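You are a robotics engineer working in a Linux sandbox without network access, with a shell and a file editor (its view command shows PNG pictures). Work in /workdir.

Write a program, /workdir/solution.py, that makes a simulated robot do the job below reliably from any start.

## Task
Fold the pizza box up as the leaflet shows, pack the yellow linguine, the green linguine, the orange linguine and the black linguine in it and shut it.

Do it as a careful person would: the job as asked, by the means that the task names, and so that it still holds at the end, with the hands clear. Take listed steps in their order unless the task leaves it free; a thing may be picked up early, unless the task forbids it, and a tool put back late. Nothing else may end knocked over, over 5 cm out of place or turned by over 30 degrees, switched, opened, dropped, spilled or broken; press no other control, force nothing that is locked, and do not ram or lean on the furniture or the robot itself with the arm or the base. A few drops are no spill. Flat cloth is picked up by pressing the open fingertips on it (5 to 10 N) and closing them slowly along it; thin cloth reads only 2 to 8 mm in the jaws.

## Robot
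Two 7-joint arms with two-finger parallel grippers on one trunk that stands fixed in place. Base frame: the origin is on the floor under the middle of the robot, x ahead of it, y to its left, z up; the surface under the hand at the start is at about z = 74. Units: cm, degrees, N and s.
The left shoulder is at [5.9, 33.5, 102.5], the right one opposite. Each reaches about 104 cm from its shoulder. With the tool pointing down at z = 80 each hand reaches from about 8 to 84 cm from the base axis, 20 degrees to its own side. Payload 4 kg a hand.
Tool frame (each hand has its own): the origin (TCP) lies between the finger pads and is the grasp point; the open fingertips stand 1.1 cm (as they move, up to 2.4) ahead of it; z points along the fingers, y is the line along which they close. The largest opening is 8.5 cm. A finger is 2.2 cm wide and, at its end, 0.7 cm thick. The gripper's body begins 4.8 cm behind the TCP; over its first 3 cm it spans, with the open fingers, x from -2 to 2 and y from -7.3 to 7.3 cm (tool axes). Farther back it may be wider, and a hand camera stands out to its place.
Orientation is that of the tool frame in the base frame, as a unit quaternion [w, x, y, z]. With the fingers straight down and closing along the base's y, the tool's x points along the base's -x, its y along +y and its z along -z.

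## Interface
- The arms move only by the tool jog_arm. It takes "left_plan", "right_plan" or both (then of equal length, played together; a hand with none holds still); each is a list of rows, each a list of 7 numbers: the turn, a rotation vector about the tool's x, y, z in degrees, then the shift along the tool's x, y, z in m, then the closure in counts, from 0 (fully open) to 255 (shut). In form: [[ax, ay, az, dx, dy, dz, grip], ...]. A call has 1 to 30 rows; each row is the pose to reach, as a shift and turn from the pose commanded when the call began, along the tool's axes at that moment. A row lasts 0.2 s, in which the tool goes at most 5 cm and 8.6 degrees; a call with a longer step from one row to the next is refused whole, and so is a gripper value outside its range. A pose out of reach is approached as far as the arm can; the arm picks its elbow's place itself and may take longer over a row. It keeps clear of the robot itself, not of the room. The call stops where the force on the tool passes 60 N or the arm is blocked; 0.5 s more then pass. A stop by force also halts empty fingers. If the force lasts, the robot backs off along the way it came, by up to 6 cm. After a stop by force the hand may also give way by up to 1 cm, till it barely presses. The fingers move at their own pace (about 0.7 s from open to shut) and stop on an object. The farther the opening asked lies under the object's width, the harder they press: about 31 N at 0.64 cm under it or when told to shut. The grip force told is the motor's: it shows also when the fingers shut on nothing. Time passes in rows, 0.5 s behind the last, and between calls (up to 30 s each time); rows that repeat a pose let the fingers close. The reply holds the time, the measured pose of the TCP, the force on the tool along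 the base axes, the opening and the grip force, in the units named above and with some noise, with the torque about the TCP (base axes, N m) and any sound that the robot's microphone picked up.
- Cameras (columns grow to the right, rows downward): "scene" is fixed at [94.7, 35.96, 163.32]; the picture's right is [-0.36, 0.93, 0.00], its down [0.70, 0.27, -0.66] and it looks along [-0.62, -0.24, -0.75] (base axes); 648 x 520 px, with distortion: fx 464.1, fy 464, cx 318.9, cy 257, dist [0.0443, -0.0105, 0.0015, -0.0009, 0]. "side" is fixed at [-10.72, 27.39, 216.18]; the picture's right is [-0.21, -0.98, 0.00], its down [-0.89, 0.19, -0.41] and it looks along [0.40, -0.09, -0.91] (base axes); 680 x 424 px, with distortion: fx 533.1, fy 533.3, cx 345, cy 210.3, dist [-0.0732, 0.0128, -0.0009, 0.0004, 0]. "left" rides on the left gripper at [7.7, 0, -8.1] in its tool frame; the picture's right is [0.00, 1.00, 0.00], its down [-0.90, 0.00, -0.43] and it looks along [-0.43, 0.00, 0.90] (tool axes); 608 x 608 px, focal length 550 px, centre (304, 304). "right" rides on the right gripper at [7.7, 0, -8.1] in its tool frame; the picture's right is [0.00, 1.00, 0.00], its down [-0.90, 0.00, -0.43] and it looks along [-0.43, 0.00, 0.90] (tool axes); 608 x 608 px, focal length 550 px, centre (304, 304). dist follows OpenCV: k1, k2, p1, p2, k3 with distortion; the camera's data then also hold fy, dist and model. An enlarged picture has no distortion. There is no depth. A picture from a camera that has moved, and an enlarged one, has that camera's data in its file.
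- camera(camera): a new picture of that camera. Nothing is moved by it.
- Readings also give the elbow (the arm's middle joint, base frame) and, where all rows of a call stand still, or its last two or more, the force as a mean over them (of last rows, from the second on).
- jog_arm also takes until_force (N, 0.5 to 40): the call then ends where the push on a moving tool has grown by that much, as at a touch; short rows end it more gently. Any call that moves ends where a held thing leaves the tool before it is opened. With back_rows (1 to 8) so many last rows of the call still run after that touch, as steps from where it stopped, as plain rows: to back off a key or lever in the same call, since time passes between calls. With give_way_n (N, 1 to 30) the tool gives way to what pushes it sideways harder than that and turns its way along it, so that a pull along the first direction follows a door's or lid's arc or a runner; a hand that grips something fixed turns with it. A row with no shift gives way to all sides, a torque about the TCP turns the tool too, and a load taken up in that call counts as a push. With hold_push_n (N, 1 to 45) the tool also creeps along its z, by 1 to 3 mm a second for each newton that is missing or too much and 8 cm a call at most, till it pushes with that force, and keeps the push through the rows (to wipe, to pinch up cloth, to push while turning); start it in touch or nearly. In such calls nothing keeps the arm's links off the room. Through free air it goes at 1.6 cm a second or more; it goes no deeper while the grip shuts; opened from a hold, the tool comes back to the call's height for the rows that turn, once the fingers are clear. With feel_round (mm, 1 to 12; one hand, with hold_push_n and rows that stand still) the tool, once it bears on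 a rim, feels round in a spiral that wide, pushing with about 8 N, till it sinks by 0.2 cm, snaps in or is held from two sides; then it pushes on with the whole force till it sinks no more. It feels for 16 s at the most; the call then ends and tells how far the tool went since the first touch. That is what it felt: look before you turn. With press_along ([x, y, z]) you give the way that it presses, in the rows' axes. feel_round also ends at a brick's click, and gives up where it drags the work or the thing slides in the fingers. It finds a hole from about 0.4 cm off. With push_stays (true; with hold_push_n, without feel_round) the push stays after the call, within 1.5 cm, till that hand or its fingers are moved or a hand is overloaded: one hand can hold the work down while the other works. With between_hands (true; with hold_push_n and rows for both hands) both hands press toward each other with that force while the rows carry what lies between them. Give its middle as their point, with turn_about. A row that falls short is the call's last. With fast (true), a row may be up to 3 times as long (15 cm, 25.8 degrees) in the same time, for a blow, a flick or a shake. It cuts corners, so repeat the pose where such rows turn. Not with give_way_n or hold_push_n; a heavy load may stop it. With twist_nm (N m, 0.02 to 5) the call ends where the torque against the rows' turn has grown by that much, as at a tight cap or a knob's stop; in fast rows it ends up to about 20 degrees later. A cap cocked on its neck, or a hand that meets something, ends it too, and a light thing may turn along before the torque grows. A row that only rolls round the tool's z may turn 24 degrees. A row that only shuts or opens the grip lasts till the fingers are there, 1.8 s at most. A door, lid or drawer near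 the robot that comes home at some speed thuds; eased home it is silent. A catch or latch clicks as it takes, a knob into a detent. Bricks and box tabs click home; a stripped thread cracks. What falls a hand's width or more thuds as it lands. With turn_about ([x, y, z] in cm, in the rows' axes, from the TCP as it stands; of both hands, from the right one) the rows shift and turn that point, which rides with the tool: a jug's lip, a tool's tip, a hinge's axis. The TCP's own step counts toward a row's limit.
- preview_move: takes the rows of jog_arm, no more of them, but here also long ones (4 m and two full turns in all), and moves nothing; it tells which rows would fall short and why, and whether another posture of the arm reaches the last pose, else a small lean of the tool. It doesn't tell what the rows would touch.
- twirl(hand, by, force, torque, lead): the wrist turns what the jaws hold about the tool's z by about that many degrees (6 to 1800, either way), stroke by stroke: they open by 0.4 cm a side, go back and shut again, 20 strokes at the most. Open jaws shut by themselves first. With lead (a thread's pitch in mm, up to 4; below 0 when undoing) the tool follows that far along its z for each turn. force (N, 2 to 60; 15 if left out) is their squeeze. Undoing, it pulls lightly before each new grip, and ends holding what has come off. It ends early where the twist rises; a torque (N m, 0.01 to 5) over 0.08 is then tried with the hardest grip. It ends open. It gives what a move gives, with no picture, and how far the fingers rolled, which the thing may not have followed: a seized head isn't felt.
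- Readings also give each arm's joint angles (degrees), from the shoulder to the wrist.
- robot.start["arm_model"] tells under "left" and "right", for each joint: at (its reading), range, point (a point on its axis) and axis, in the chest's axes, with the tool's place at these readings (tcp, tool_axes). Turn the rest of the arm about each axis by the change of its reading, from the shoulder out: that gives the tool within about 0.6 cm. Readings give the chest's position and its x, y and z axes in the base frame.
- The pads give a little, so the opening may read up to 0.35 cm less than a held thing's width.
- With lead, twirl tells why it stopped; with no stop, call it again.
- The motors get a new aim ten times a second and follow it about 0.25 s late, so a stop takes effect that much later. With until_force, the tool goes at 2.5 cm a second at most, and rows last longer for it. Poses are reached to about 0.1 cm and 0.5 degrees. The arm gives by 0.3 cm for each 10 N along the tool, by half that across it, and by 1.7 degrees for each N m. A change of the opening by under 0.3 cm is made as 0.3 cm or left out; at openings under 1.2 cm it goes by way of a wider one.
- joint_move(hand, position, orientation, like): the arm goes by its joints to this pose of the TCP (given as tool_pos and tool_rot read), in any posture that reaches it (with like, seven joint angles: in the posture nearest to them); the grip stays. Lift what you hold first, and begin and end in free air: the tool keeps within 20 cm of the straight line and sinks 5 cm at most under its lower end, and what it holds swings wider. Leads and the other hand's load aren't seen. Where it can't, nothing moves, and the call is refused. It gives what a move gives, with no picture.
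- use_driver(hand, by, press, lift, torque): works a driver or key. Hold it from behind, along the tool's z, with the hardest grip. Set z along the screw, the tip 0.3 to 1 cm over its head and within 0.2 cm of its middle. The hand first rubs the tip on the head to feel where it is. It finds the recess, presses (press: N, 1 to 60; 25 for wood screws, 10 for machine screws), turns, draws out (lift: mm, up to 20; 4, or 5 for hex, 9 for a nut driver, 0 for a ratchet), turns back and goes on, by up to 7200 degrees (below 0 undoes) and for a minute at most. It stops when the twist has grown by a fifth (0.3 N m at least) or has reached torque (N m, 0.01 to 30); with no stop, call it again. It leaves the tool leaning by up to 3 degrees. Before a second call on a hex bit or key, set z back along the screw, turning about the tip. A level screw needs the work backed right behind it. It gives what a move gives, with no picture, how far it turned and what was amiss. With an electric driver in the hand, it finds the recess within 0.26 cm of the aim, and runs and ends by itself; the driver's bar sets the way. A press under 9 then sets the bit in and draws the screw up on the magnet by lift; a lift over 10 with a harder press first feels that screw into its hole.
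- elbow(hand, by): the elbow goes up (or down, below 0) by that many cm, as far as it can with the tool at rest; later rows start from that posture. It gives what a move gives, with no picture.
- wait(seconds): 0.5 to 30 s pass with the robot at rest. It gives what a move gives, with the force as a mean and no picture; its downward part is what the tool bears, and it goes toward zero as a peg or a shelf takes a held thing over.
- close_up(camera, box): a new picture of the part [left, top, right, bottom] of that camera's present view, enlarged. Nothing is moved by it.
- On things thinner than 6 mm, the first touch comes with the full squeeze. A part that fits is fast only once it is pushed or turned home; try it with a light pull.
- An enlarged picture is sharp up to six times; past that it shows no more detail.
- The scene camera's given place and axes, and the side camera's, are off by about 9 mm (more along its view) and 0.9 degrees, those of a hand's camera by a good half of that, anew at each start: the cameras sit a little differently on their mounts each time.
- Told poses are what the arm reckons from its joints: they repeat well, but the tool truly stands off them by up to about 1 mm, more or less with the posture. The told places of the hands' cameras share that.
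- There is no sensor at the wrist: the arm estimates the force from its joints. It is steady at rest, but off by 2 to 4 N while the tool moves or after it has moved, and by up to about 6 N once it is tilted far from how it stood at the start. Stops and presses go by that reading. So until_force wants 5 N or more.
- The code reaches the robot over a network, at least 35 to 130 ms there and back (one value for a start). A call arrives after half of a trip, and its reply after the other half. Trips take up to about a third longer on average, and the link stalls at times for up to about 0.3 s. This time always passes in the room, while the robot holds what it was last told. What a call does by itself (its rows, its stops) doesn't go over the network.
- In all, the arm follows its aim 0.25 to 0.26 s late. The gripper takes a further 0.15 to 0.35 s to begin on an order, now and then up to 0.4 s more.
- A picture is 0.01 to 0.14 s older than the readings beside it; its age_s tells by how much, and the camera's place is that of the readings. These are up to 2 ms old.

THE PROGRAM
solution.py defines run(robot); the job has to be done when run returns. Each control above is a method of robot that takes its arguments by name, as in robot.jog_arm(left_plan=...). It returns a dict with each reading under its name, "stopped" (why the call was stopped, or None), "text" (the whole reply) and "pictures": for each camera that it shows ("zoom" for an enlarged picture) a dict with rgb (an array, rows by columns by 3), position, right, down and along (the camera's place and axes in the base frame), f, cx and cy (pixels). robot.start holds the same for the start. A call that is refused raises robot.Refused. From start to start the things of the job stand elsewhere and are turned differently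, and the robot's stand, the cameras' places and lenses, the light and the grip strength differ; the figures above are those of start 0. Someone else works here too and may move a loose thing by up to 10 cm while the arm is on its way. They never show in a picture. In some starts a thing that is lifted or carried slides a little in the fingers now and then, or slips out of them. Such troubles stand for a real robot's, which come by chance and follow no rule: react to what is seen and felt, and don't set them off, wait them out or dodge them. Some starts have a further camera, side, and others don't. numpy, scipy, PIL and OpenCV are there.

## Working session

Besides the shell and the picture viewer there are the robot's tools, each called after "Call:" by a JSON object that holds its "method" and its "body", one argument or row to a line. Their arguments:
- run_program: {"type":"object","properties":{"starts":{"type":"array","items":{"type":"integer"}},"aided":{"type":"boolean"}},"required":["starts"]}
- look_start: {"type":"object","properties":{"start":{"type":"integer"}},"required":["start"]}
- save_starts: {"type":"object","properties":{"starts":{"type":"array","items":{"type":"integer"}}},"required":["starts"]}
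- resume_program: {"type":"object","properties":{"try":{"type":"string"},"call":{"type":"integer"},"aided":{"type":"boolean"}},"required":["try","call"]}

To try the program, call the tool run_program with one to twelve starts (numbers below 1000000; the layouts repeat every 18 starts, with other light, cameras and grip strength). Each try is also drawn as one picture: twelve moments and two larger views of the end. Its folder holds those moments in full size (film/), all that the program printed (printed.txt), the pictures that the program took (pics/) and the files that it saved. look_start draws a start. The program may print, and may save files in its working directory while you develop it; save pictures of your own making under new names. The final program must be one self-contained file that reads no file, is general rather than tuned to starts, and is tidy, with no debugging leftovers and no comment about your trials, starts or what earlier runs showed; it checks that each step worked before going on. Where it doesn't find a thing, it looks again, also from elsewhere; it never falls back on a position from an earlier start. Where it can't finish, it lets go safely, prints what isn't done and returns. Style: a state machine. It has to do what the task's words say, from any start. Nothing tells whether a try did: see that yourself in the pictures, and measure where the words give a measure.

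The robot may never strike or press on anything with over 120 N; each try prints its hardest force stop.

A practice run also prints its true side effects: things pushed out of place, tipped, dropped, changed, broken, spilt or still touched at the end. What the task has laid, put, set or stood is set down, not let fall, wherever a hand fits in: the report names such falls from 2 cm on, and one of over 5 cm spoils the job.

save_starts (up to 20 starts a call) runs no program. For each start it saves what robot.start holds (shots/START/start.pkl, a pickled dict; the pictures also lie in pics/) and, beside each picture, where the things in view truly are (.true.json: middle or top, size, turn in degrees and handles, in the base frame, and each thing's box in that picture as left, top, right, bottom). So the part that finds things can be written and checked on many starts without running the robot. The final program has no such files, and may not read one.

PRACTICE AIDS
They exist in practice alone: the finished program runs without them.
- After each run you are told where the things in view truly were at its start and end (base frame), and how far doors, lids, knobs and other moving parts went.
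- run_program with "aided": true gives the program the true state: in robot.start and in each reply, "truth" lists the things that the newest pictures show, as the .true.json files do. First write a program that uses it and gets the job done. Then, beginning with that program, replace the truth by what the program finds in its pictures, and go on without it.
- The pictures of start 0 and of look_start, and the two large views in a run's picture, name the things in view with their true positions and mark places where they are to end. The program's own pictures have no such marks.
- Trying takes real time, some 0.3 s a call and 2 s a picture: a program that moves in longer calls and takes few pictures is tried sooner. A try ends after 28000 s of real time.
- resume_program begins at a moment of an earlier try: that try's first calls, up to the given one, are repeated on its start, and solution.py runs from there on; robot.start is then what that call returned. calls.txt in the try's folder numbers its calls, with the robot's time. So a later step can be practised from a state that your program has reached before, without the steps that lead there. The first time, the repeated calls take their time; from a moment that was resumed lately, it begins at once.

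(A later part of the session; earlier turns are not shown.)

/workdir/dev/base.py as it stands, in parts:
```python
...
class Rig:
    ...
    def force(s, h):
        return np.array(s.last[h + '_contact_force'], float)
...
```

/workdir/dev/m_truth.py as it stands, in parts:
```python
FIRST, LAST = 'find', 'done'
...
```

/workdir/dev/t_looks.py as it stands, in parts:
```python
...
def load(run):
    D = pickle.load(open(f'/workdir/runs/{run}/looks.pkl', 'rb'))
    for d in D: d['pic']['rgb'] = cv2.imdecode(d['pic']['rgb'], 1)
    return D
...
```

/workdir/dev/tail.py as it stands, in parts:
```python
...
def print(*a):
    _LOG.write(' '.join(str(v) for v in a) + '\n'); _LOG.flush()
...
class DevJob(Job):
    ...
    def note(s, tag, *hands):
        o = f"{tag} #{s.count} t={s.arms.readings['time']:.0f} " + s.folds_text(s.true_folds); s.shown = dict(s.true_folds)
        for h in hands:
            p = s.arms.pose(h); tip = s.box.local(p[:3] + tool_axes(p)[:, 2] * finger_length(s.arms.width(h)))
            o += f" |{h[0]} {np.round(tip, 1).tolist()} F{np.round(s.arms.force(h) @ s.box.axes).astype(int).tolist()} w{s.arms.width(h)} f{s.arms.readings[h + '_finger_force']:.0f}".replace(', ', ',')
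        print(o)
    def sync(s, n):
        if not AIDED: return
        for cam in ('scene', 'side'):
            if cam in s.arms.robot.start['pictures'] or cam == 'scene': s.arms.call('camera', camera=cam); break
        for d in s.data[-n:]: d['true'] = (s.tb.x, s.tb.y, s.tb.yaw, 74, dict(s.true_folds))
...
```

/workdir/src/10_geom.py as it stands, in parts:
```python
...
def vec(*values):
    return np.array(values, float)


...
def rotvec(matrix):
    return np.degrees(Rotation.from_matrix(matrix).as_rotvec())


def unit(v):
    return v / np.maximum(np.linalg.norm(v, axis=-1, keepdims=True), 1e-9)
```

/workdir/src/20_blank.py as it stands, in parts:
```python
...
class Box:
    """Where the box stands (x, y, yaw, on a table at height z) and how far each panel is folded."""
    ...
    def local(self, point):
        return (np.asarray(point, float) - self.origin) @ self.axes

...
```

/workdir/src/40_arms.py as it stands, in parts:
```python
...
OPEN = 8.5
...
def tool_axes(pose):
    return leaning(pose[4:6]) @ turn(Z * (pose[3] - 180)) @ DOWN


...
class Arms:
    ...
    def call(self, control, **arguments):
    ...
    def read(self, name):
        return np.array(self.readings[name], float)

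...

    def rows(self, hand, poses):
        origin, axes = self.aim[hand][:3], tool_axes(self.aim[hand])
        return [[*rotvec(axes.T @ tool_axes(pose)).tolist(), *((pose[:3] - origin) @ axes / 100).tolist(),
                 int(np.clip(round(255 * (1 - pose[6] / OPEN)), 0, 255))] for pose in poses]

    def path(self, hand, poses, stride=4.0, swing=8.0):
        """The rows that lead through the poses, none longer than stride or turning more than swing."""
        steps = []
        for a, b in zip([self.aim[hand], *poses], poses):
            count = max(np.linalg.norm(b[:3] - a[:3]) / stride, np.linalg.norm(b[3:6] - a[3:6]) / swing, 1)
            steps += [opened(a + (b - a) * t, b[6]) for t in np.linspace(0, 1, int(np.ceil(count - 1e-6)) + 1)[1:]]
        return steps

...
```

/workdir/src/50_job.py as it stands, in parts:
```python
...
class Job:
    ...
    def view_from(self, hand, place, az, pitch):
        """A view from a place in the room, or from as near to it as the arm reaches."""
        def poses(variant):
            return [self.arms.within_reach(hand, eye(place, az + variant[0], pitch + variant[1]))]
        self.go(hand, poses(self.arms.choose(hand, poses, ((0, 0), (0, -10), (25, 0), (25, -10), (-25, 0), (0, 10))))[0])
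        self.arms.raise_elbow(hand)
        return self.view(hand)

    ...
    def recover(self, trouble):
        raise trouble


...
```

```bash
cd /workdir && sed -n 325,343p src/50_job.py; for f in dev/build.sh dev/log.sh dev/tail.py dev/m_truth.py dev/m_res.py dev/t_looks.py dev/lib.py; do echo "=== $f"; cat $f; done; ls runs | tail -12
```

```text
        arms.jaws('right', 0)
        if arms.width('right') > 0.12:
            arms.stroke('right', track, 0.8, 2, carrying=True)
            self.box = goal.folded(start.folds)
        self.note('slid', 'right')
        arms.jaws('right', 2.5)
        arms.stroke('right', [opened(moved(arms.aim['right'], Z * 6), 2.5)], 1.5)
        self.look('sides' if start.folds['back wall'] < CRACKED else 'tray')
        return self.next_state()

    # -------------------------------------------------------------------------- strokes

    def edge_pose(self, name, reach, height, width, lean):
        edge, out = EDGES[name], PANELS[name].out
        return pad(self.box, vec(*edge.spot, height) + out * reach, edge.az, 6 * out[:2] + lean, width, out)

    @staticmethod
    def edge_leans(name):
        along = azimuth(PANELS[name].out) + 90
=== dev/build.sh
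#!/bin/bash
cd /workdir; cat src/*.py > solution.py
if [ -n "$1" ]; then cat dev/tail.py dev/m_$1.py >> solution.py; fi
python3 -m py_compile solution.py && wc -l solution.py
=== dev/log.sh
#!/bin/bash
cd /workdir; N=$(ls runs | tail -1 | cut -d_ -f1); for R in runs/${N}_*; do echo "#### $R"; cat $R/log.txt | tail -${1:-200} | cut -c1-${2:-220}; done
=== dev/tail.py


# ======================================================================== dev only
import pickle, traceback, builtins
_LOG = open('log.txt', 'w')
def print(*a):
    _LOG.write(' '.join(str(v) for v in a) + '\n'); _LOG.flush()
TRUTH_NAME = {n: n.replace('far', 'left').replace('near', 'right').replace('wing', 'lid wing').replace('flap', 'lid flap') for n in NAMES}
short = lambda n: ''.join(w[0] for w in n.split()).upper() + 'g' * ('wing' in n)
class DevJob(Job):
    def __init__(s, robot):
        s.true_folds = dict.fromkeys(NAMES, 0.0); s.things = {}; s.seen = {}; s.data = []; s.count = 0; s.nests = []; s.tb = None
        if 'arm_model' not in robot.start or FIRST != 'find':
            robot.start['arm_model'] = {h: dict(point=[None, [5.9, 33.5 * g, 0]], axis=[[0, 0, -1]] * 7, at=robot.start[h + '_joint angles']) for h, g in (('left', 1), ('right', -1))}
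        super().__init__(robot)
        call = s.arms.call
        def wrapped(control, **a):
            r = call(control, **a); s.count += 1
            if r.get('stopped') and 'changed by as much' not in r['stopped']: print('  STOP', r['stopped'][:230])
            for ln in r['text'].split('\n'):
                if control == 'preview_move':
                    if 'every row' not in ln: print('  PREV', ln[:230])
                elif 'reach' in ln or ln.startswith('heard'): print('  TXT', ln[:230])
            if 'truth' in r: s.take(r['truth'])
            return r
        s.arms.call = wrapped
        if 'truth' in robot.start: s.take(robot.start['truth'])
    def take(s, truth):
        s.seen = {t['name'][10:] or 'floor': t for t in truth if t['name'].startswith('pizza box')}
        for n in NAMES[1:]:
            if TRUTH_NAME[n] in s.seen: s.true_folds[n] = s.seen[TRUTH_NAME[n]]['now']
        s.nests = [t['centre'] for t in truth if t['name'] == 'linguine'] or s.nests
        A, B = [], []
        flat = Box(0, 0, 0, 0, s.true_folds); R, t = flat.frames()
        if 'floor' in s.seen: A.append((0, 0)); B.append(s.seen['floor']['centre'][:2])
        for n, p in (('front wall', (0, 8.65)), ('back wall', (0, -8.62)), ('far side', (8.15, 0.03)), ('near side', (-8.15, 0.03)), ('lid', (0, -12.93)), ('flap', (0, -29.17))):
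            if TRUTH_NAME[n] in s.seen and (n not in ('lid', 'flap') or abs(s.true_folds['back wall']) + abs(s.true_folds['lid']) < 1): A.append(p); B.append(s.seen[TRUTH_NAME[n]]['pivot'][:2])
        if len(A) >= 2 and np.ptp(np.array(A), axis=0).max() > 8:
            A, B = np.array(A, float), np.array(B, float); a, b = A - A.mean(0), B - B.mean(0)
            yaw = np.degrees(np.arctan2((a[:, 0] * b[:, 1] - a[:, 1] * b[:, 0]).sum(), (a * b).sum()))
            s.tb = Box(*(B.mean(0) - turn(Z * yaw)[:2, :2] @ A.mean(0)), yaw, 74, s.true_folds)
    def folds_text(s, folds):
        return ' '.join(f"{short(n)}={v:.0f}" for n, v in folds.items() if abs(v) > 1.5 and abs(v - s.shown.get(n, 0)) > 1.5)
    shown = {}
    def note(s, tag, *hands):
        o = f"{tag} #{s.count} t={s.arms.readings['time']:.0f} " + s.folds_text(s.true_folds); s.shown = dict(s.true_folds)
        for h in hands:
            p = s.arms.pose(h); tip = s.box.local(p[:3] + tool_axes(p)[:, 2] * finger_length(s.arms.width(h)))
            o += f" |{h[0]} {np.round(tip, 1).tolist()} F{np.round(s.arms.force(h) @ s.box.axes).astype(int).tolist()} w{s.arms.width(h)} f{s.arms.readings[h + '_finger_force']:.0f}".replace(', ', ',')
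        print(o)
    def sync(s, n):
        if not AIDED: return
        for cam in ('scene', 'side'):
            if cam in s.arms.robot.start['pictures'] or cam == 'scene': s.arms.call('camera', camera=cam); break
        for d in s.data[-n:]: d['true'] = (s.tb.x, s.tb.y, s.tb.yaw, 74, dict(s.true_folds))
    def view(s, hand):
        v = super().view(hand); pic = s.arms.readings['pictures'][hand]
        s.data.append(dict(pic=dict(pic, rgb=cv2.imencode('.png', pic['rgb'])[1]), hand=hand, w=s.arms.width(hand), tag=s.state, mount=s.mounts[hand].copy(),
                           prior=(s.box.x, s.box.y, s.box.yaw, s.box.z, dict(s.box.folds)), true=s.tb and (s.tb.x, s.tb.y, s.tb.yaw, 74, dict(s.true_folds)), nests=list(s.nests)))
        return v
    def resume(s):
        for cam in ('scene', 'left', 'right', 'scene'): s.arms.call('camera', camera=cam)
        s.true_folds.update(RESUME.get('folds', {}))
        s.box = Box(s.tb.x, s.tb.y, s.tb.yaw, 74, s.true_folds); s.holds.update(RESUME.get('holds', {}))
        for h, w in RESUME.get('widths', {}).items(): s.arms.aim[h][6] = w
        print('resume', np.round(s.arms.aim['left'], 1), np.round(s.arms.aim['right'], 1))
    def run(s):
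        try:
            s.state = FIRST
            if FIRST != 'find': s.resume()
            while s.state != 'done' and s.state != LAST:
                print('==', s.state, f'#{s.count}', np.round([s.box.x, s.box.y, s.box.yaw], 1), 'J', np.round(s.arms.read('left_joint angles')), np.round(s.arms.read('right_joint angles')))
                s.state = getattr(s, s.state)()
        except Exception:
            print(traceback.format_exc()[-900:])
        finally:
            s.shown = {}; s.note('end')
            pickle.dump(s.data, open('looks.pkl', 'wb'))
def run(robot):
    global AIDED
    AIDED = 'truth' in robot.start
    np.set_printoptions(suppress=True, linewidth=200)
    TheJob(robot).run()
=== dev/m_truth.py
FIRST, LAST = 'find', 'done'
class TheJob(DevJob):
    def read_box(s, views, panels):
        s.sync(len(views))
        tb = Box(s.tb.x, s.tb.y, s.tb.yaw, 74, s.true_folds); s.data[-1]['panels'] = panels; s.data[-1]['n'] = len(views)
        b, sup = fit_box(tb, views); d = tb.local(b.origin)
        s.box = tb
        if max(abs(d[0]), abs(d[1]), abs(b.yaw - tb.yaw) / 3) > 0.35: s.note(f'look err {d[0]:.2f},{d[1]:.2f},{b.yaw - tb.yaw:.1f} {np.sum(list(sup.values()), 0)}')
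    def find_nest(s, colour):
        s.arms.call('camera', camera='scene')
        s.known = s.known or list({tuple(n) for d in s.data[:8] for n in d['nests']})
        mid = np.mean(s.known, 0)
        s.go_to_look('left', vec(mid[0] + 2, mid[1] - 2, 74 + 38), -45, 0); s.view('left')
        board = [n for n in s.nests if np.abs(s.box.local(n)[:2]).max() > 9]
        s.go_to_look('left', vec(board[0][0] + 2, board[0][1] - 2, 74 + 26), -45, 8); s.view('left')
        return vec(*board[0]) - Z * 1.5, [vec(*n) for n in board[1:]]
    known = None
=== dev/m_res.py
FIRST, LAST, SCENE_TRUTH = 'front_wall', 'done', True
RESUME = dict(holds={'right': 'floor, from behind'}, widths={'left': 0, 'right': 0})
class TheJob(DevJob):
    def read_box(s, view, panels):
        tb = Box(s.tb.x, s.tb.y, s.tb.yaw, 74, s.true_folds); s.data[-1]['panels'] = panels
        b, sup = fit_box(tb, [view]); d = tb.local(b.origin)
        s.box = tb
        s.note(f'look err {d[0]:.2f},{d[1]:.2f},{b.yaw - tb.yaw:.1f} {np.sum(list(sup.values()), 0)}')
    def find_nest(s, colour):
        board = [n for n in s.all_nests() if np.abs(s.box.local(n)[:2]).max() > 9]
        mid = np.mean(board, 0)
        s.arms.travel(left=[s.eye(vec(mid[0] + 2, mid[1] - 2, 74 + 32), -45, 5, OPEN)]); s.view('left')
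        return vec(*board[0]) - Z * 1.5, [vec(*n) for n in board[1:]]
    known = None
    def all_nests(s):
        if s.known is None:
            s.known = [n for d in s.data[:4] for n in d['nests']]
            s.known = list({tuple(n) for n in s.known})
        else: s.known = s.known[1:]
        return s.known
=== dev/t_looks.py
exec(open('/workdir/dev/lib.py').read())
def load(run):
    D = pickle.load(open(f'/workdir/runs/{run}/looks.pkl', 'rb'))
    for d in D: d['pic']['rgb'] = cv2.imdecode(d['pic']['rgb'], 1)
    return D
def mk(d): return View(d['pic'], d['hand'], d['mount'], d['w'])
if __name__ == '__main__':
    D = load(sys.argv[1]); idx = eval(sys.argv[2]) if len(sys.argv) > 2 else range(len(D)); ims = []
    for i in idx:
        d = D[i]; im = draw(mk(d), Box(*d['true'])) if len(sys.argv) > 4 else np.ascontiguousarray(d['pic']['rgb'][:, :, ::-1])
        cv2.putText(im, f"{i} {d['tag']} {d['hand'][0]}", (5, 25), 0, 0.9, (0, 255, 255), 2); ims.append(im)
    tile(ims, 4, int(sys.argv[3]) if len(sys.argv) > 3 else 390)
=== dev/lib.py
import pickle, sys, glob, time
for f in sorted(glob.glob('/workdir/src/[1-3]*.py')): exec(open(f).read())
def draw(view, box, window=4, scale=1):
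    im = cv2.resize(view.rgb.astype(np.uint8)[:, :, ::-1], None, fx=scale, fy=scale, interpolation=cv2.INTER_CUBIC).copy()
    rim = Rim(box, view); off = rim.measure(window)
    for p, n, o, s in zip(rim.pixel, rim.normal, off, rim.skyline):
        col = (255, 0, 255) if not s else (0, 0, 255) if not np.isfinite(o) else (0, 255, 0) if abs(o) < 1.8 else (0, 255, 255)
        cv2.circle(im, tuple(np.round(((p + 0.5) * scale - 0.5) * 16).astype(int)), 20, col, -1, cv2.LINE_AA, 4)
    return im
def tile(ims, cols, w=None, name='/workdir/m.jpg'):
    if w: ims = [cv2.resize(i, (w, int(i.shape[0] * w / i.shape[1])), interpolation=cv2.INTER_AREA) for i in ims]
    ims = ims + [ims[0] * 0] * (-len(ims) % cols)
    cv2.imwrite(name, np.vstack([np.hstack(ims[i:i + cols]) for i in range(0, len(ims), cols)]))
043_start25
043_start26
044_start23
044_start33
045_start33
046_start33
047_start33
048_start33
049_start20
049_start22
049_start23
049_start26
```

```bash
cd /workdir && cat dev/mock.py; ls shots; ls runs/049_start26 runs/048_start33; python3 -c "
import json
d=json.load(open('shots/0/pics/000_scene.true.json')) if __import__('os').path.exists('shots/0/pics/000_scene.true.json') else None
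print(d)
"; find shots -name '*.true.json' | head -3
```

```text
"""kinematic dry run: python3 dev/mock.py  -> reach / clearance table"""
import glob, pickle, sys, copy
for f in sorted(glob.glob('/workdir/src/*.py')): exec(open(f).read())
np.set_printoptions(suppress=True, linewidth=200)
def box_pts(x, y, z): 
    g = [np.linspace(a, b, max(2, int((b - a) / 1.2) + 1)) for a, b in (x, y, z)]
    return np.stack(np.meshgrid(*g), -1).reshape(-1, 3)
def hand_boxes(w):   # tool frame, z from TCP
    L = finger_length(w); h = w / 2; k = 6.4 + 0.9 * w / 8.5
    B = [((-1.1, 1.1), (h, h + 1.3), (L - 4.6, L)), ((-1.1, 1.1), (-h - 1.3, -h), (L - 4.6, L)),
         ((-2, 2), (-h - 3.3, h + 3.3), (L - 6.5, L - 4.6)), ((-2, 2), (-k, k), (-8.5, L - 6.5)), ((-3.8, 3.8), (-3.8, 3.8), (-16, -6.5)),
         ((-5.7, -3.3), (-2, 2), (-12.6, -8.6)), ((6.5, 10), (-1.8, 1.8), (-12.1, -8.6)), ((3, 8.2), (-5, 5), (-17.6, -13.6)), ((-4.4, 4.4), (-4.4, 4.4), (-31, -16))]
    return B
def seg_dist(a, b, c, d):
    t = np.linspace(0, 1, 9)[:, None]; P, Q = a + (b - a) * t, c + (d - c) * t
    return np.linalg.norm(P[:, None] - Q[None], axis=-1).min()
class Robot:
    class Refused(Exception): pass
    def __init__(s, k):
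        s.start = pickle.load(open(f'/workdir/shots/{k}/start.pkl', 'rb')); s.m = s.start['arm_model']; s.c = np.array(s.start['chest position'])
        s.q = {h: np.array(s.m[h]['at'], float) for h in HANDS}; s.w = dict.fromkeys(HANDS, 8.5); s.stat = {}; s.tag = ''; s.job = None; s.t = 0; s.n = 0
        s.cmd = {h: s.fk(h, s.q[h])[:2] for h in HANDS}
    def fk(s, h, q):
        m = s.m[h]; R, t = np.eye(3), s.c.copy(); P, A = [], []
        for p, a, at, v in zip(m['point'], m['axis'], m['at'], q):
            p, a = np.array(p), unit(np.array(a)); P.append(R @ p + t); A.append(R @ a); r = turn(a * (v - at)); t = t + R @ (p - r @ p); R = R @ r
        return R @ np.array(m['tcp']) + t, R @ np.array(m['tool_axes']).T, np.array(P), np.array(A)
    def ik(s, h, q, p, R):
        lo, hi = np.array(s.m[h]['range']).T
        for _ in range(14):
            tp, tR, P, A = s.fk(h, q); e = np.concatenate([(p - tp) / 30, np.radians(rotvec(R @ tR.T))])
            if np.abs(e).max() < 1e-3: return q, True
            J = np.vstack([np.cross(A, tp - P).T / 30, A.T]); d = np.degrees(J.T @ np.linalg.solve(J @ J.T + 1e-4 * np.eye(6), e))
            J[:, ((q <= lo) & (d < 0)) | ((q >= hi) & (d > 0))] = 0; d = np.degrees(J.T @ np.linalg.solve(J @ J.T + 1e-4 * np.eye(6), e))
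            q = np.clip(q + d * min(1, 15 / np.abs(d).max()), lo, hi)
        return q, np.abs(e).max() < 0.01
    def arm_gap(s, qs):
        S = []
        for h in HANDS:
            tp, tR, P, A = s.fk(h, qs[h]); S.append([(P[1], P[3]), (P[3], P[5]), (P[5], tp - 16 * tR[:, 2])])
        return min(seg_dist(*a, *b) for a in S[0] for b in S[1])
    def hand_gap(s):
        (pl, Rl), (pr, Rr) = s.cmd['left'], s.cmd['right']
        if np.linalg.norm(pl - pr) > 40: return 20
        P = (np.vstack([box_pts(*b) for b in hand_boxes(s.w['left'])]) @ Rl.T + pl - pr) @ Rr
        return min(np.linalg.norm(np.maximum(np.maximum(np.array(b)[:, 0] - P, P - np.array(b)[:, 1]), 0), axis=1).min() for b in hand_boxes(s.w['right']))
    def rec(s, key, v, sign=1):
        d = s.stat.setdefault(s.tag, {}); d[key] = sign * min(sign * v, sign * d.get(key, v))
    def reply(s, text=''):
        r = dict(stopped=None, text=text, time=s.t); s.n += 1
        for h in HANDS:
            tp, tR, P, A = s.fk(h, s.q[h])
            r.update({h + '_tool_pos': tp, h + '_tool_rot': np.roll(Rotation.from_matrix(tR).as_quat(), 1), h + '_grip_width': max(s.w[h], 0.3) if s.w[h] != 8.5 * (1 - 238 / 255) else 1.4, h + '_joint angles': s.q[h], h + '_elbow': P[3]})
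        return r
    def targets(s, h, rows):
        p, R = s.cmd[h]; return [(p + R @ np.array(r[3:6]) * 100, R @ turn(r[:3]), 8.5 * (1 - r[6] / 255)) for r in rows]
    def jog_arm(s, left_plan=None, right_plan=None, **k):
        h, rows = ('left', left_plan) if left_plan else ('right', right_plan); assert len(rows) <= 30
        for i, (p, R, w) in enumerate(s.targets(h, rows)):
            assert np.linalg.norm(p - s.cmd[h][0]) < 5.01 and np.linalg.norm(rotvec(R @ s.cmd[h][1].T)) < 8.61, 'step too long'
            s.q[h], ok = s.ik(h, s.q[h], p, R); s.cmd[h] = p, R; s.w[h] = w; s.t += 0.2
            if not ok: return s.reply(f'out of reach row {i + 1} {h} {np.round(s.q[h])}')
            if i % 2 == 0 or i == len(rows) - 1:
                s.rec('arm', s.arm_gap(s.q)); s.rec('hand', s.hand_gap()); s.rec('j7', abs(s.q[h][6]), -1); s.rec('j3', abs(s.q[h][2]), -1); s.rec('j5', abs(s.q[h][4]), -1)
                C = s.job.box.local(np.array([(x, y, z) for b in hand_boxes(w) for x in b[0] for y in b[1] for z in b[2]]) @ R.T + p)
                s.rec('far', (C[:, 0] - 0.3 * C[:, 2])[C[:, 2] < 28].max(initial=0), -1); s.rec('low', C[16:, 2].min())
        return s.reply()
    def preview_move(s, left_plan=None, right_plan=None):
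        h, rows = ('left', left_plan) if left_plan else ('right', right_plan); q = dict(s.q)
        for p, R, w in s.targets(h, rows):
            q[h], ok = s.ik(h, q[h], p, R)
            if not ok or s.arm_gap(q) < 14: s.stat.setdefault(s.tag, {})['prev'] = s.stat.get(s.tag, {}).get('prev', 0) + 1; return s.reply('no')
        return s.reply('every row is in reach')
    def elbow(s, hand, by):
        for _ in range(60):
            tp, tR, P, A = s.fk(hand, s.q[hand]); n = np.linalg.svd(np.vstack([np.cross(A, tp - P).T / 30, A.T]))[2][-1]
            c = [s.ik(hand, s.q[hand] + g * 3 * n, *s.cmd[hand])[0] for g in (0, 1, -1)]; z = [s.fk(hand, q)[2][3][2] for q in c]
            s.q[hand] = c[int(np.argmax(z))]
            if np.argmax(z) == 0: break
        return s.reply()
    def wait(s, seconds): s.t += seconds; return s.reply()
class MockJob(Job):
    def view(s, hand): return None
    def read_table(s, views): s.box, s.work_place = s.first, s.goal
    def read_mount(s, hand, views): pass
    def read_box(s, views):
        g = s.guesses; k = list(g[0])
        if len(k) > 1: s.box = s.box.folded(g[0])
        elif k:
            a = s.box.folds[k[0]]; s.box = s.box.folded({k[0]: 40 if k[0] == 'back wall' else 84 if a > 5 or 'ear' in k[0] else 22})
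        return True
    def find_nest(s, colour):
        N = [vec(*s.board, 75) + 6.1 * heading(a) for a in (20, 110, 200, 290)][len(s.packed):]
        s.view_from('left', N[0] + Z * 26, -45, 8); return N[0], N[1:]
def trial(k, first, goal, board, verbose=False):
    r = Robot(k); j = r.job = MockJob(r); j.first, j.goal, j.board = Box(*first, 74), Box(*goal, 74), board; st = 'find'; err = ''
    try:
        while st != 'done': r.tag = st; st = getattr(j, st)()
    except (Trouble, GiveUp, AssertionError) as e:
        import traceback; err = f'FAIL {st} {e} ' + str([f.name for f in traceback.extract_tb(e.__traceback__)][1:]) + str({h: np.round(r.q[h]).tolist() for h in HANDS})
    out = []
    for key, sg in (('arm', 1), ('hand', 1), ('far', -1), ('low', 1), ('j7', -1), ('j3', -1), ('j5', -1), ('prev', -1)):
        v = [(sg * d[key], t) for t, d in r.stat.items() if key in d]
        if v: v = min(v); out.append(f'{key} {sg * v[0]:.1f} {v[1]}')
    if verbose:
        for t, d in r.stat.items(): print('   ', t, {a: round(float(b), 1) for a, b in d.items()})
    return f'{k} {first} {goal} ' + '; '.join(out) + ' ' + err
CASES = [(0, (38, -6.5, 13), (39, -14, 0), (36, 30)), (2, (47.7, -26.6, -28), (48, -26, 0), (45.6, 7.8)), (4, (37.6, -21, -17), (40, -25, 4), (46.7, 11)), (5, (62.4, -21.8, -23), (51, -23, 0), (56, 10)),
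         (8, (51.5, -4, 20), (46, -14, 0), (48, 27)), (13, (34.5, -23, 0), (39, -20, 0), (33, 16)), (16, (57.2, -24.3, -24), (50, -25, -4), (52, 8)), (3, (52, -17.5, -24), (48, -16, 0), (58, 17))]
if __name__ == '__main__':
    from multiprocessing import Pool
    if len(sys.argv) > 1: print(trial(*CASES[int(sys.argv[1])], True))
    else: print('\n'.join(Pool(4).starmap(trial, CASES)))
0
1
10
11
12
13
14
15
16
17
2
3
4
5
6
7
8
9
runs/048_start33:
calls.txt
film
film.png
log.txt
looks.pkl
pics
printed.txt
solution.py

runs/049_start26:
calls.txt
film
film.png
log.txt
looks.pkl
pics
printed.txt
solution.py
{'time_s': 0.0, 'things': [{'name': 'pizza box', 'centre': [38.1, -6.5, 74.1], 'size': [16.3, 17.3, 0.3], 'yaw': -167.0, 'tilt': 0, 'foot_top_z': [74.0, 74.3], 'box': [200, 272, 287, 335]}, {'name': 'linguine', 'centre': [44.1, 33.6, 76.5], 'size': [5.4, 5.3, 3.0], 'yaw': 148.0, 'tilt': 0, 'foot_top_z': [75.0, 78.0], 'box': [389, 359, 415, 385]}, {'name': 'pizza box inside', 'top': [38.1, -6.7, 74.3], 'size': [13.6, 13.6], 'yaw': -167.0}, {'name': 'linguine', 'centre': [36.8, 38.1, 76.5], 'size': [5.4, 5.3, 3.0], 'yaw': -142.0, 'tilt': 0, 'foot_top_z': [75.0, 78.0], 'box': [418, 337, 444, 363]}, {'name': 'linguine', 'centre': [39.2, 25.8, 76.5], 'size': [5.4, 5.3, 3.0], 'yaw': -72.0, 'tilt': 0, 'foot_top_z': [75.0, 78.0], 'box': [360, 329, 385, 354]}, {'name': 'linguine', 'centre': [31.9, 30.3, 76.5], 'size': [5.4, 5.3, 3.0], 'yaw': -2.0, 'tilt': 0, 'foot_top_z': [75.0, 78.0], 'box': [389, 309, 413, 334]}, {'name': 'pizza box front wall', 'centre': [35.6, 4.0, 74.1], 'moves': 'turns', 'axis': [0.97, 0.23, 0.0], 'pivot': [36.1, 1.9, 74.1], 'now': -0.0, 'shut_open': [90.0, 0.0], 'box': [273, 279, 304, 337]}, {'name': 'pizza box wall top', 'centre': [35.0, 6.4, 74.1], 'moves':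 'turns', 'axis': [0.97, 0.23, 0.0], 'pivot': [35.1, 6.1, 74.1], 'now': -0.0, 'shut_open': [90.0, 0.0], 'box': [292, 282, 306, 336]}, {'name': 'pizza box inner wall', 'centre': [34.5, 8.8, 74.1], 'handles': [[34.2, 10.1, 74.1]], 'moves': 'turns', 'axis': [0.97, 0.23, 0.0], 'pivot': [35.0, 6.8, 74.1], 'now': 0.0, 'shut_open': [90.0, 0.0], 'box': [295, 282, 323, 337]}, {'name': 'pizza box left front ear', 'centre': [45.6, 6.6, 74.1], 'handles': [[44.3, 8.4, 74.1]], 'moves': 'turns', 'axis': [0.97, 0.23, 0.0], 'pivot': [46.3, 3.9, 74.1], 'now': -0.0, 'shut_open': [90.0, 0.0], 'box': [268, 335, 296, 351]}, {'name': 'pizza box right front ear', 'centre': [25.5, 1.9, 74.1], 'handles': [[25.5, 4.0, 74.1]], 'moves': 'turns', 'axis': [0.97, 0.23, 0.0], 'pivot': [26.1, -0.8, 74.1], 'now': -0.0, 'shut_open': [90.0, 0.0], 'box': [286, 267, 309, 281]}, {'name': 'pizza box left side', 'centre': [48.1, -4.2, 74.1], 'moves': 'turns', 'axis': [0.23, -0.97, 0.0], 'pivot': [46.0, -4.7, 74.1], 'now': 0.0, 'shut_open': [90.0, 0.0], 'box': [195, 325, 272, 351]}, {'name': 'pizza box right side', 'centre': [28.0, -8.9, 74.1], 'moves': 'turns', 'axis': [-0.23, 0.97, 0.0], 'pivot': [30.1, -8.4, 74.1], 'now': 0.0, 'shut_open': [90.0, 0.0], 'box': [221, 260, 289, 280]}, {'name': 'press bridge', 'centre': [50.0, 59.5, 74.7], 'size': [14.0, 2.8, 1.4], 'yaw': -90.0, 'tilt': 0, 'foot_top_z': [74.0, 75.4], 'box': [489, 427, 572, 472]}, {'name': 'thumb nut', 'centre': [58.5, 46.0, 77.3], 'size': [2.8, 2.8, 1.5], 'yaw': 90.0, 'tilt': 0, 'foot_top_z': [76.6, 78.1], 'box': [442, 450, 460, 469]}, {'name': 'press piston', 'centre': [50.5, 47.5, 75.4], 'size': [4.1, 4.1, 2.8], 'yaw': 90.0, 'tilt': 0, 'foot_top_z': [74.0, 76.8], 'box': [452, 416, 475, 439]}]}
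shots/3/pics/000_side.true.json
shots/3/pics/000_scene.true.json
shots/3/pics/000_right.true.json
```

```bash
cd /workdir && python3 - <<'E'
import re
s=open('dev/tail.py').read()
s=s.replace("axis=[[0, 0, -1]] * 7","axis=[[0, 0, -g]] * 7")
s=s.replace("s.arms.force(h) @","s.arms.read(h + '_contact_force') @")
s=s.replace("""                s.state = getattr(s, s.state)()
""","""                try: s.state = getattr(s, s.state)()
                except Trouble as e:
                    print('TROUBLE', str(e)[:200], [f.name for f in traceback.extract_tb(e.__traceback__)][1:]); s.note('at', 'left', 'right')
                    print('   J', np.round(s.arms.read('left_joint angles')), np.round(s.arms.read('right_joint angles')))
                    s.state = s.recover(e)
""")
s=s.replace("print(traceback.format_exc()[-900:])","print(traceback.format_exc()[-500:])")
open('dev/tail.py','w').write(s)
open('dev/m_truth.py','w').write('''FIRST, LAST = 'find', 'done'
class TheJob(DevJob):
    def read_box(s, views):
        s.sync(len(views))
        s.data[-1].update(guesses=s.guesses, n=len(views))
        s.box = Box(s.tb.x, s.tb.y, s.tb.yaw, 74, s.true_folds)
        s.note('look')
        return True
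    def find_nest(s, colour):
        s.view_from('left', vec(46, 20, 74 + 48), -90, 0)
        s.arms.call('camera', camera='scene')
        known = list({tuple(n) for n in s.nests + s.data[-1]['nests']})
        board = [n for n in known if np.abs(s.box.local(n)[:2]).max() > 9]
        s.view_from('left', vec(*board[0][:2], 74 + 28), -45, 0)
        return vec(*board[0]) - Z * 1.5, [vec(*n) for n in board[1:]]
''')
E
python3 - <<'E'
import pickle
d=pickle.load(open('/workdir/shots/0/start.pkl','rb'))
for h in ('left','right'): print(d['arm_model'][h]['axis'][6], d['arm_model'][h]['at'])
E
dev/build.sh truth
```

```text
[0.0001, -0.0003, -1.0] [-6.98, 22.85, 36.41, 74.56, -13.36, 86.81, -138.08]
[0.0, -0.0001, 1.0] [51.01, 22.8, 4.7, 77.48, -1.85, 79.79, 133.63]
1371 solution.py
```

Call:
{"method": "run_program", "body": {
  "starts": [36,38,41],
  "aided": true
}}

```text
start 36: the program ran to its end; ended at 1 s after 6 calls; force stops 0; side effects: none; picture: runs/050_start36/film.png
truly, at the start (base frame, cm): pizza box middle [38.1, -6.5, 74.1], turned -167.0 degrees; linguine middle [44.1, 33.6, 76.5], turned 148.0 degrees; pizza box inside top [38.1, -6.7, 74.3], turned -167.0 degrees; linguine middle [36.8, 38.1, 76.5], turned -142.0 degrees; linguine middle [39.2, 25.7, 76.5], turned -72.0 degrees; linguine middle [31.9, 30.3, 76.5], turned -2.0 degrees; pizza box front wall middle [35.6, 4.0, 74.1], turned to -0.0 degrees (shut 90.0, open 0.0); pizza box wall top middle [35.0, 6.4, 74.1], turned to -0.0 degrees (shut 90.0, open 0.0); pizza box inner wall middle [34.5, 8.8, 74.1], turned to 0.0 degrees (shut 90.0, open 0.0); pizza box left front ear middle [45.6, 6.5, 74.1], turned to -0.0 degrees (shut 90.0, open 0.0); press piston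 middle [50.5, 47.5, 75.4], turned 90.0 degrees; pizza box left side middle [48.1, -4.2, 74.1], turned to 0.0 degrees (shut 90.0, open 0.0); pizza box right front ear middle [25.5, 1.9, 74.1], turned to -0.0 degrees (shut 90.0, open 0.0); press bridge middle [50.0, 59.5, 74.7], turned -90.0 degrees; thumb nut middle [58.5, 46.0, 77.3], turned 90.0 degrees; pizza box right side middle [28.0, -8.9, 74.1], turned to 0.0 degrees (shut 90.0, open 0.0)
truly, at the end (base frame, cm): pizza box middle [38.1, -6.5, 74.1], turned -167.0 degrees; linguine middle [44.1, 33.6, 76.5], turned 148.0 degrees; pizza box inside top [38.1, -6.7, 74.3], turned -167.0 degrees; linguine middle [36.8, 38.1, 76.5], turned -142.0 degrees; linguine middle [39.2, 25.7, 76.5], turned -72.0 degrees; linguine middle [31.9, 30.3, 76.5], turned -2.0 degrees; pizza box front wall middle [35.6, 4.0, 74.1], turned to -0.0 degrees (shut 90.0, open 0.0); pizza box wall top middle [35.0, 6.4, 74.1], turned to -0.0 degrees (shut 90.0, open 0.0); pizza box inner wall middle [34.5, 8.8, 74.1], turned to 0.0 degrees (shut 90.0, open 0.0); pizza box left front ear middle [45.6, 6.5, 74.1], turned to -0.0 degrees (shut 90.0, open 0.0); press piston middle [50.5, 47.5, 75.4], turned 90.0 degrees; pizza box left side middle [48.1, -4.2, 74.1], turned to 0.0 degrees (shut 90.0, open 0.0); pizza box right front ear middle [25.5, 1.9, 74.1], turned to -0.0 degrees (shut 90.0, open 0.0); press bridge middle [50.0, 59.5, 74.7], turned -90.0 degrees; thumb nut middle [58.5, 46.0, 77.3], turned 90.0 degrees; pizza box right side middle [28.0, -8.9, 74.1], turned to 0.0 degrees (shut 90.0, open 0.0)
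truly, parts that move: pizza box front wall turns from 90 (shut) to 0 (open) degrees: -0 at the start, -0 to -0 on the way, -0 at the end; pizza box wall top turns from 90 (shut) to 0 (open) degrees: -0 at the start, -0 to -0 on the way, -0 at the end; pizza box inner wall turns from 90 (shut) to 0 (open) degrees: 0 at the start, 0 to 0 on the way, 0 at the end; pizza box left front ear turns from 90 (shut) to 0 (open) degrees: -0 at the start, -0 to -0 on the way, -0 at the end; pizza box left side turns from 90 (shut) to 0 (open) degrees: 0 at the start, 0 to 0 on the way, 0 at the end; pizza box right front ear turns from 90 (shut) to 0 (open) degrees: -0 at the start, -0 to -0 on the way, -0 at the end; pizza box right side turns from 90 (shut) to 0 (open) degrees: 0 at the start, 0 to 0 on the way, 0 at the end

start 38: the program ran to its end; ended at 1 s after 6 calls; force stops 0; side effects: none; picture: runs/050_start38/film.png
truly, at the start (base frame, cm): pizza box middle [47.7, -26.6, 74.1], turned 152.0 degrees; linguine middle [45.0, 14.1, 76.5], turned -132.0 degrees; pizza box inside top [47.6, -26.8, 74.3], turned 152.0 degrees; linguine middle [39.3, 7.7, 76.5], turned -62.0 degrees; linguine middle [51.9, 8.0, 76.5], turned 8.0 degrees; linguine middle [46.2, 1.6, 76.5], turned 78.0 degrees; pasta nest board middle [45.6, 7.8, 74.5], turned 48.0 degrees; pizza box back wall middle [42.6, -36.2, 74.1], turned to -0.0 degrees (shut 90.0, open 0.0); pizza box right side middle [38.5, -21.8, 74.1], turned to 0.0 degrees (shut 90.0, open 0.0); pizza box left side middle [56.8, -31.4, 74.1], turned to 0.0 degrees (shut 90.0, open 0.0); pizza box front wall middle [52.7, -17.0, 74.1], turned to -0.0 degrees (shut 90.0, open 0.0); pizza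 box right back ear middle [33.5, -31.3, 74.1], turned to 0.0 degrees (shut 90.0, open 0.0); pizza box wall top middle [53.9, -14.8, 74.1], turned to -0.0 degrees (shut 90.0, open 0.0); pizza box left back ear middle [51.8, -40.9, 74.1], turned to 0.0 degrees (shut 90.0, open 0.0); pizza box right front ear middle [43.7, -12.0, 74.1], turned to -0.0 degrees (shut 90.0, open 0.0); pizza box left front ear middle [61.9, -21.6, 74.1], turned to -0.0 degrees (shut 90.0, open 0.0)
truly, at the end (base frame, cm): pizza box middle [47.7, -26.6, 74.1], turned 152.0 degrees; linguine middle [45.0, 14.1, 76.5], turned -132.0 degrees; pizza box inside top [47.6, -26.8, 74.3], turned 152.0 degrees; linguine middle [39.3, 7.7, 76.5], turned -62.0 degrees; linguine middle [51.9, 8.0, 76.5], turned 8.0 degrees; linguine middle [46.2, 1.6, 76.5], turned 78.0 degrees; pasta nest board middle [45.6, 7.8, 74.5], turned 48.0 degrees; pizza box back wall middle [42.6, -36.2, 74.1], turned to -0.0 degrees (shut 90.0, open 0.0); pizza box right side middle [38.5, -21.8, 74.1], turned to 0.0 degrees (shut 90.0, open 0.0); pizza box left side middle [56.8, -31.4, 74.1], turned to 0.0 degrees (shut 90.0, open 0.0); pizza box front wall middle [52.7, -17.0, 74.1], turned to -0.0 degrees (shut 90.0, open 0.0); pizza box right back ear middle [33.5, -31.3, 74.1], turned to 0.0 degrees (shut 90.0, open 0.0); pizza box wall top middle [53.9, -14.8, 74.1], turned to -0.0 degrees (shut 90.0, open 0.0); pizza box left back ear middle [51.8, -40.9, 74.1], turned to 0.0 degrees (shut 90.0, open 0.0); pizza box right front ear middle [43.7, -12.0, 74.1], turned to -0.0 degrees (shut 90.0, open 0.0); pizza box left front ear middle [61.9, -21.6, 74.1], turned to -0.0 degrees (shut 90.0, open 0.0)
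truly, parts that move: pizza box back wall turns from 90 (shut) to 0 (open) degrees: -0 at the start, -0 to -0 on the way, -0 at the end; pizza box right side turns from 90 (shut) to 0 (open) degrees: 0 at the start, 0 to 0 on the way, 0 at the end; pizza box left side turns from 90 (shut) to 0 (open) degrees: 0 at the start, 0 to 0 on the way, 0 at the end; pizza box front wall turns from 90 (shut) to 0 (open) degrees: -0 at the start, -0 to -0 on the way, -0 at the end; pizza box right back ear turns from 90 (shut) to 0 (open) degrees: 0 at the start, 0 to 0 on the way, 0 at the end; pizza box wall top turns from 90 (shut) to 0 (open) degrees: -0 at the start, -0 to -0 on the way, -0 at the end; pizza box left back ear turns from 90 (shut) to 0 (open) degrees: 0 at the start, 0 to 0 on the way, 0 at the end; pizza box right front ear turns from 90 (shut) to 0 (open) degrees: -0 at the start, -0 to -0 on the way, -0 at the end

start 41: the program ran to its end; ended at 1 s after 6 calls; force stops 0; side effects: none; picture: runs/050_start41/film.png
truly, at the start (base frame, cm): pizza box middle [62.4, -21.8, 74.1], turned 157.0 degrees; linguine middle [59.4, 15.5, 76.5], turned -167.0 degrees; pizza box inside top [62.4, -22.0, 74.3], turned 157.0 degrees; linguine middle [51.0, 13.5, 76.5], turned -97.0 degrees; linguine middle [61.5, 6.5, 76.5], turned -27.0 degrees; linguine middle [53.1, 4.6, 76.5], turned 43.0 degrees; pizza box right side middle [52.9, -17.8, 74.1], turned to 0.0 degrees (shut 90.0, open 0.0); pizza box right back ear middle [48.8, -27.8, 74.1], turned to 0.0 degrees (shut 90.0, open 0.0); pasta nest board middle [56.2, 10.0, 74.5], turned 13.0 degrees; pizza box back wall middle [58.2, -31.8, 74.1], turned to -0.0 degrees (shut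 90.0, open 0.0); pizza box right front ear middle [57.2, -7.7, 74.1], turned to -0.0 degrees (shut 90.0, open 0.0); press piston middle [65.5, 32.5, 75.4], turned 90.0 degrees; pizza box right lid wing middle [45.5, -38.0, 74.1], turned to 0.0 degrees (shut 90.0, open 0.0); pizza box front wall middle [66.6, -11.9, 74.1], turned to -0.0 degrees (shut 90.0, open 0.0); thumb nut middle [73.5, 25.0, 77.3], turned 90.0 degrees; thumb nut middle [73.5, 31.0, 77.3], turned 90.0 degrees
truly, at the end (base frame, cm): pizza box middle [62.4, -21.8, 74.1], turned 157.0 degrees; linguine middle [59.4, 15.5, 76.5], turned -167.0 degrees; pizza box inside top [62.4, -22.0, 74.3], turned 157.0 degrees; linguine middle [51.0, 13.5, 76.5], turned -97.0 degrees; linguine middle [61.5, 6.5, 76.5], turned -27.0 degrees; linguine middle [53.1, 4.6, 76.5], turned 43.0 degrees; pizza box right side middle [52.9, -17.8, 74.1], turned to 0.0 degrees (shut 90.0, open 0.0); pizza box right back ear middle [48.8, -27.8, 74.1], turned to 0.0 degrees (shut 90.0, open 0.0); pasta nest board middle [56.2, 10.0, 74.5], turned 13.0 degrees; pizza box back wall middle [58.2, -31.8, 74.1], turned to -0.0 degrees (shut 90.0, open 0.0); pizza box right front ear middle [57.2, -7.7, 74.1], turned to -0.0 degrees (shut 90.0, open 0.0); press piston middle [65.5, 32.5, 75.4], turned 90.0 degrees; pizza box right lid wing middle [45.5, -38.0, 74.1], turned to 0.0 degrees (shut 90.0, open 0.0); pizza box front wall middle [66.6, -11.9, 74.1], turned to -0.0 degrees (shut 90.0, open 0.0); thumb nut middle [73.5, 25.0, 77.3], turned 90.0 degrees; thumb nut middle [73.5, 31.0, 77.3], turned 90.0 degrees
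truly, parts that move: pizza box right side turns from 90 (shut) to 0 (open) degrees: 0 at the start, 0 to 0 on the way, 0 at the end; pizza box right back ear turns from 90 (shut) to 0 (open) degrees: 0 at the start, 0 to 0 on the way, 0 at the end; pizza box back wall turns from 90 (shut) to 0 (open) degrees: -0 at the start, -0 to -0 on the way, -0 at the end; pizza box right front ear turns from 90 (shut) to 0 (open) degrees: -0 at the start, -0 to -0 on the way, -0 at the end; pizza box right lid wing turns from 90 (shut) to 0 (open) degrees: 0 at the start, 0 to 0 on the way, 0 at the end; pizza box front wall turns from 90 (shut) to 0 (open) degrees: -0 at the start, -0 to -0 on the way, -0 at the end; pizza box lid turns from 90 (shut) to 0 (open) degrees: 0 at the start, 0 to 0 on the way, 0 at the end
```

```bash
cd /workdir && dev/log.sh 20 260
```

```text
#### runs/050_start36
== find #0 [ 45. -16.   0.] J [  -2.   16.   36.   84.   -9.   84. -142.] [ 48.  22.   1.  75.  -0.  83. 133.]
  PREV right hand would fall short: row 20, 21, 22, 23, 24, 25, 26, 27, 28, 29, 30 (row 20: joint 6, 7 at its end (1 is at the shoulder); short by 0.5 cm and 108.0 degrees; another posture of the arm reaches the last pose)
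  PREV right hand would fall short: row 20, 21, 22, 23, 24, 25, 26, 27, 28, 29, 30 (row 20: joint 6, 7 at its end (1 is at the shoulder); short by 0.7 cm and 111.0 degrees; another posture of the arm reaches the last pose)
  PREV right hand would fall short: row 22, 23, 24, 25, 26, 27, 28, 29, 30 (row 22: joint 6, 7 at its end (1 is at the shoulder); short by 0.3 cm and 108.0 degrees; another posture of the arm reaches the last pose)
  PREV right hand would fall short: row 22, 23, 24, 25, 26, 27, 28, 29, 30 (row 22: joint 6, 7 at its end (1 is at the shoulder); short by 0.4 cm and 112.0 degrees; another posture of the arm reaches the last pose)
  PREV right hand would fall short: row 19, 20, 21, 22, 23, 24, 25, 26, 27, 28, 29, 30 (row 19: joint 6, 7 at its end (1 is at the shoulder); short by 0.4 cm and 105.0 degrees; another posture of the arm reaches the last pose)
  PREV right hand would fall short: row 20, 21, 22, 23, 24, 25, 26, 27, 28, 29, 30 (row 20: joint 6, 7 at its end (1 is at the shoulder); short by 0.6 cm and 104.0 degrees; another posture of the arm reaches the last pose)
TROUBLE the right hand does not reach its work ['find', 'view_from', 'choose']
at #6 t=0  |l [-2.4,68.9,33.2] F[0,0,0] w8.52 f0 |r [-7.4,17.5,31.6] F[0,0,0] w8.52 f0
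   J [  -2.   16.   36.   84.   -9.   84. -142.] [ 48.  22.   1.  75.  -0.  83. 133.]
   ~~~~~~~~~~~~~~^^^^^^^^^^^^^^^^^^^^^^^^^^^^^^^^^^^^^^^^^^^
  File "solution.py", line 821, in view_from
    self.go(hand, poses(self.arms.choose(hand, poses, ((0, 0), (0, -10), (25, 0), (25, -10), (-25, 0), (0, 10))))[0])
                        ~~~~~~~~~~~~~~~~^^^^^^^^^^^^^^^^^^^^^^^^^^^^^^^^^^^^^^^^^^^^^^^^^^^^^^^^^^^^^^^^^^^^^^^^
  File "solution.py", line 620, in choose
    raise Trouble(f'the {hand} hand does not reach its work')
<run_path>.Trouble: the right hand does not reach its work

end #6 t=0 
#### runs/050_start38
== find #0 [ 45. -16.   0.] J [ -5.  18. -41.  86.  12.  80. 143.] [-37.  30. -75.  83.  29.  88. 144.]
  PREV right hand would fall short: row 20, 21, 22, 23, 24, 25, 26, 27, 28, 29, 30 (row 20: joint 6, 7 at its end (1 is at the shoulder); short by 0.2 cm and 121.0 degrees; another posture of the arm reaches the last pose)
  PREV right hand would fall short: row 20, 21, 22, 23, 24, 25, 26, 27, 28, 29, 30 (row 20: joint 6, 7 at its end (1 is at the shoulder); short by 0.2 cm and 124.0 degrees; another posture of the arm reaches the last pose)
  PREV right hand would fall short: row 22, 23, 24, 25, 26, 27, 28, 29, 30 (row 22: joint 6, 7 at its end (1 is at the shoulder); short by 0.1 cm and 119.0 degrees; another posture of the arm reaches the last pose)
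  PREV right hand would fall short: row 22, 23, 24, 25, 26, 27, 28, 29, 30 (row 22: joint 6, 7 at its end (1 is at the shoulder); short by 0.2 cm and 123.0 degrees; another posture of the arm reaches the last pose)
  PREV right hand would fall short: row 19, 20, 21, 22, 23, 24, 25, 26, 27, 28, 29, 30 (row 19: joint 6, 7 at its end (1 is at the shoulder); short by 0.2 cm and 121.0 degrees; another posture of the arm reaches the last pose)
  PREV right hand would fall short: row 20, 21, 22, 23, 24, 25, 26, 27, 28, 29, 30 (row 20: joint 6, 7 at its end (1 is at the shoulder); short by 0.2 cm and 117.0 degrees; another posture of the arm reaches the last pose)
TROUBLE the right hand does not reach its work ['find', 'view_from', 'choose']
at #6 t=0  |l [-1.8,31.6,31.3] F[0,0,0] w8.53 f0 |r [2.0,-11.3,32.3] F[0,0,0] w8.53 f0
   J [ -5.  18. -41.  86.  12.  80. 143.] [-37.  30. -75.  83.  29.  88. 144.]
   ~~~~~~~~~~~~~~^^^^^^^^^^^^^^^^^^^^^^^^^^^^^^^^^^^^^^^^^^^
  File "solution.py", line 821, in view_from
    self.go(hand, poses(self.arms.choose(hand, poses, ((0, 0), (0, -10), (25, 0), (25, -10), (-25, 0), (0, 10))))[0])
                        ~~~~~~~~~~~~~~~~^^^^^^^^^^^^^^^^^^^^^^^^^^^^^^^^^^^^^^^^^^^^^^^^^^^^^^^^^^^^^^^^^^^^^^^^
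  File "solution.py", line 620, in choose
    raise Trouble(f'the {hand} hand does not reach its work')
<run_path>.Trouble: the right hand does not reach its work

end #6 t=0 
#### runs/050_start41
== find #0 [ 45. -16.   0.] J [ -3.  20. -22.  83.   8.  78. 160.] [-16.  28. -51.  79.  22.  83. 146.]
  PREV right hand would fall short: row 20, 21, 22, 23, 24, 25, 26, 27, 28, 29, 30 (row 20: joint 6, 7 at its end (1 is at the shoulder); short by 0.3 cm and 119.0 degrees; another posture of the arm reaches the last pose)
  PREV right hand would fall short: row 20, 21, 22, 23, 24, 25, 26, 27, 28, 29, 30 (row 20: joint 6, 7 at its end (1 is at the shoulder); short by 0.2 cm and 123.0 degrees; another posture of the arm reaches the last pose)
  PREV right hand would fall short: row 22, 23, 24, 25, 26, 27, 28, 29, 30 (row 22: joint 6, 7 at its end (1 is at the shoulder); short by 0.2 cm and 118.0 degrees; another posture of the arm reaches the last pose)
  PREV right hand would fall short: row 22, 23, 24, 25, 26, 27, 28, 29, 30 (row 22: joint 6, 7 at its end (1 is at the shoulder); short by 0.2 cm and 122.0 degrees; another posture of the arm reaches the last pose)
  PREV right hand would fall short: row 19, 20, 21, 22, 23, 24, 25, 26, 27, 28, 29, 30 (row 19: joint 6, 7 at its end (1 is at the shoulder); short by 0.2 cm and 120.0 degrees; another posture of the arm reaches the last pose)
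  PREV right hand would fall short: row 20, 21, 22, 23, 24, 25, 26, 27, 28, 29, 30 (row 20: joint 6, 7 at its end (1 is at the shoulder); short by 0.2 cm and 116.0 degrees; another posture of the arm reaches the last pose)
TROUBLE the right hand does not reach its work ['find', 'view_from', 'choose']
at #6 t=0  |l [4.2,39.2,29.5] F[0,0,0] w8.53 f0 |r [5.1,-5.2,30.2] F[0,0,0] w8.53 f0
   J [ -3.  20. -22.  83.   8.  78. 160.] [-16.  28. -51.  79.  22.  83. 146.]
   ~~~~~~~~~~~~~~^^^^^^^^^^^^^^^^^^^^^^^^^^^^^^^^^^^^^^^^^^^
  File "solution.py", line 821, in view_from
    self.go(hand, poses(self.arms.choose(hand, poses, ((0, 0), (0, -10), (25, 0), (25, -10), (-25, 0), (0, 10))))[0])
                        ~~~~~~~~~~~~~~~~^^^^^^^^^^^^^^^^^^^^^^^^^^^^^^^^^^^^^^^^^^^^^^^^^^^^^^^^^^^^^^^^^^^^^^^^
  File "solution.py", line 620, in choose
    raise Trouble(f'the {hand} hand does not reach its work')
<run_path>.Trouble: the right hand does not reach its work

end #6 t=0 
```

```bash
cd /workdir && python3 - <<'E'
s=open('src/40_arms.py').read()
old=s[s.index("    def rows(self"):s.index("    def path(self")]
new='''    def rows(self, hand, poses):
        origin, axes = self.aim[hand][:3], tool_axes(self.aim[hand])
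        rows, spin = [], np.zeros(3)
        for pose in poses:
            short = rotvec(axes.T @ tool_axes(pose))
            spin = min(short, short - 360 * unit(short), key=lambda way: np.linalg.norm(way - spin))
            closure = int(np.clip(round(255 * (1 - pose[6] / OPEN)), 0, 255))
            rows.append([*spin.tolist(), *((pose[:3] - origin) @ axes / 100).tolist(), closure])
        return rows

'''
s=s.replace(old,new)
open('src/40_arms.py','w').write(s)
s=open('dev/tail.py').read()
s=s.replace("print(traceback.format_exc()[-500:])","print(''.join(l for l in traceback.format_exc().splitlines(True) if '^^' not in l)[-420:])")
s=s.replace("if 'every row' not in ln: print('  PREV', ln[:230])","if 'every row' not in ln: print('  PREV', re.sub(r'row [\\d, ]+\\(', '(', ln)[:150])")
open('dev/tail.py','w').write(s)
E
dev/build.sh truth
```

```text
1376 solution.py
```

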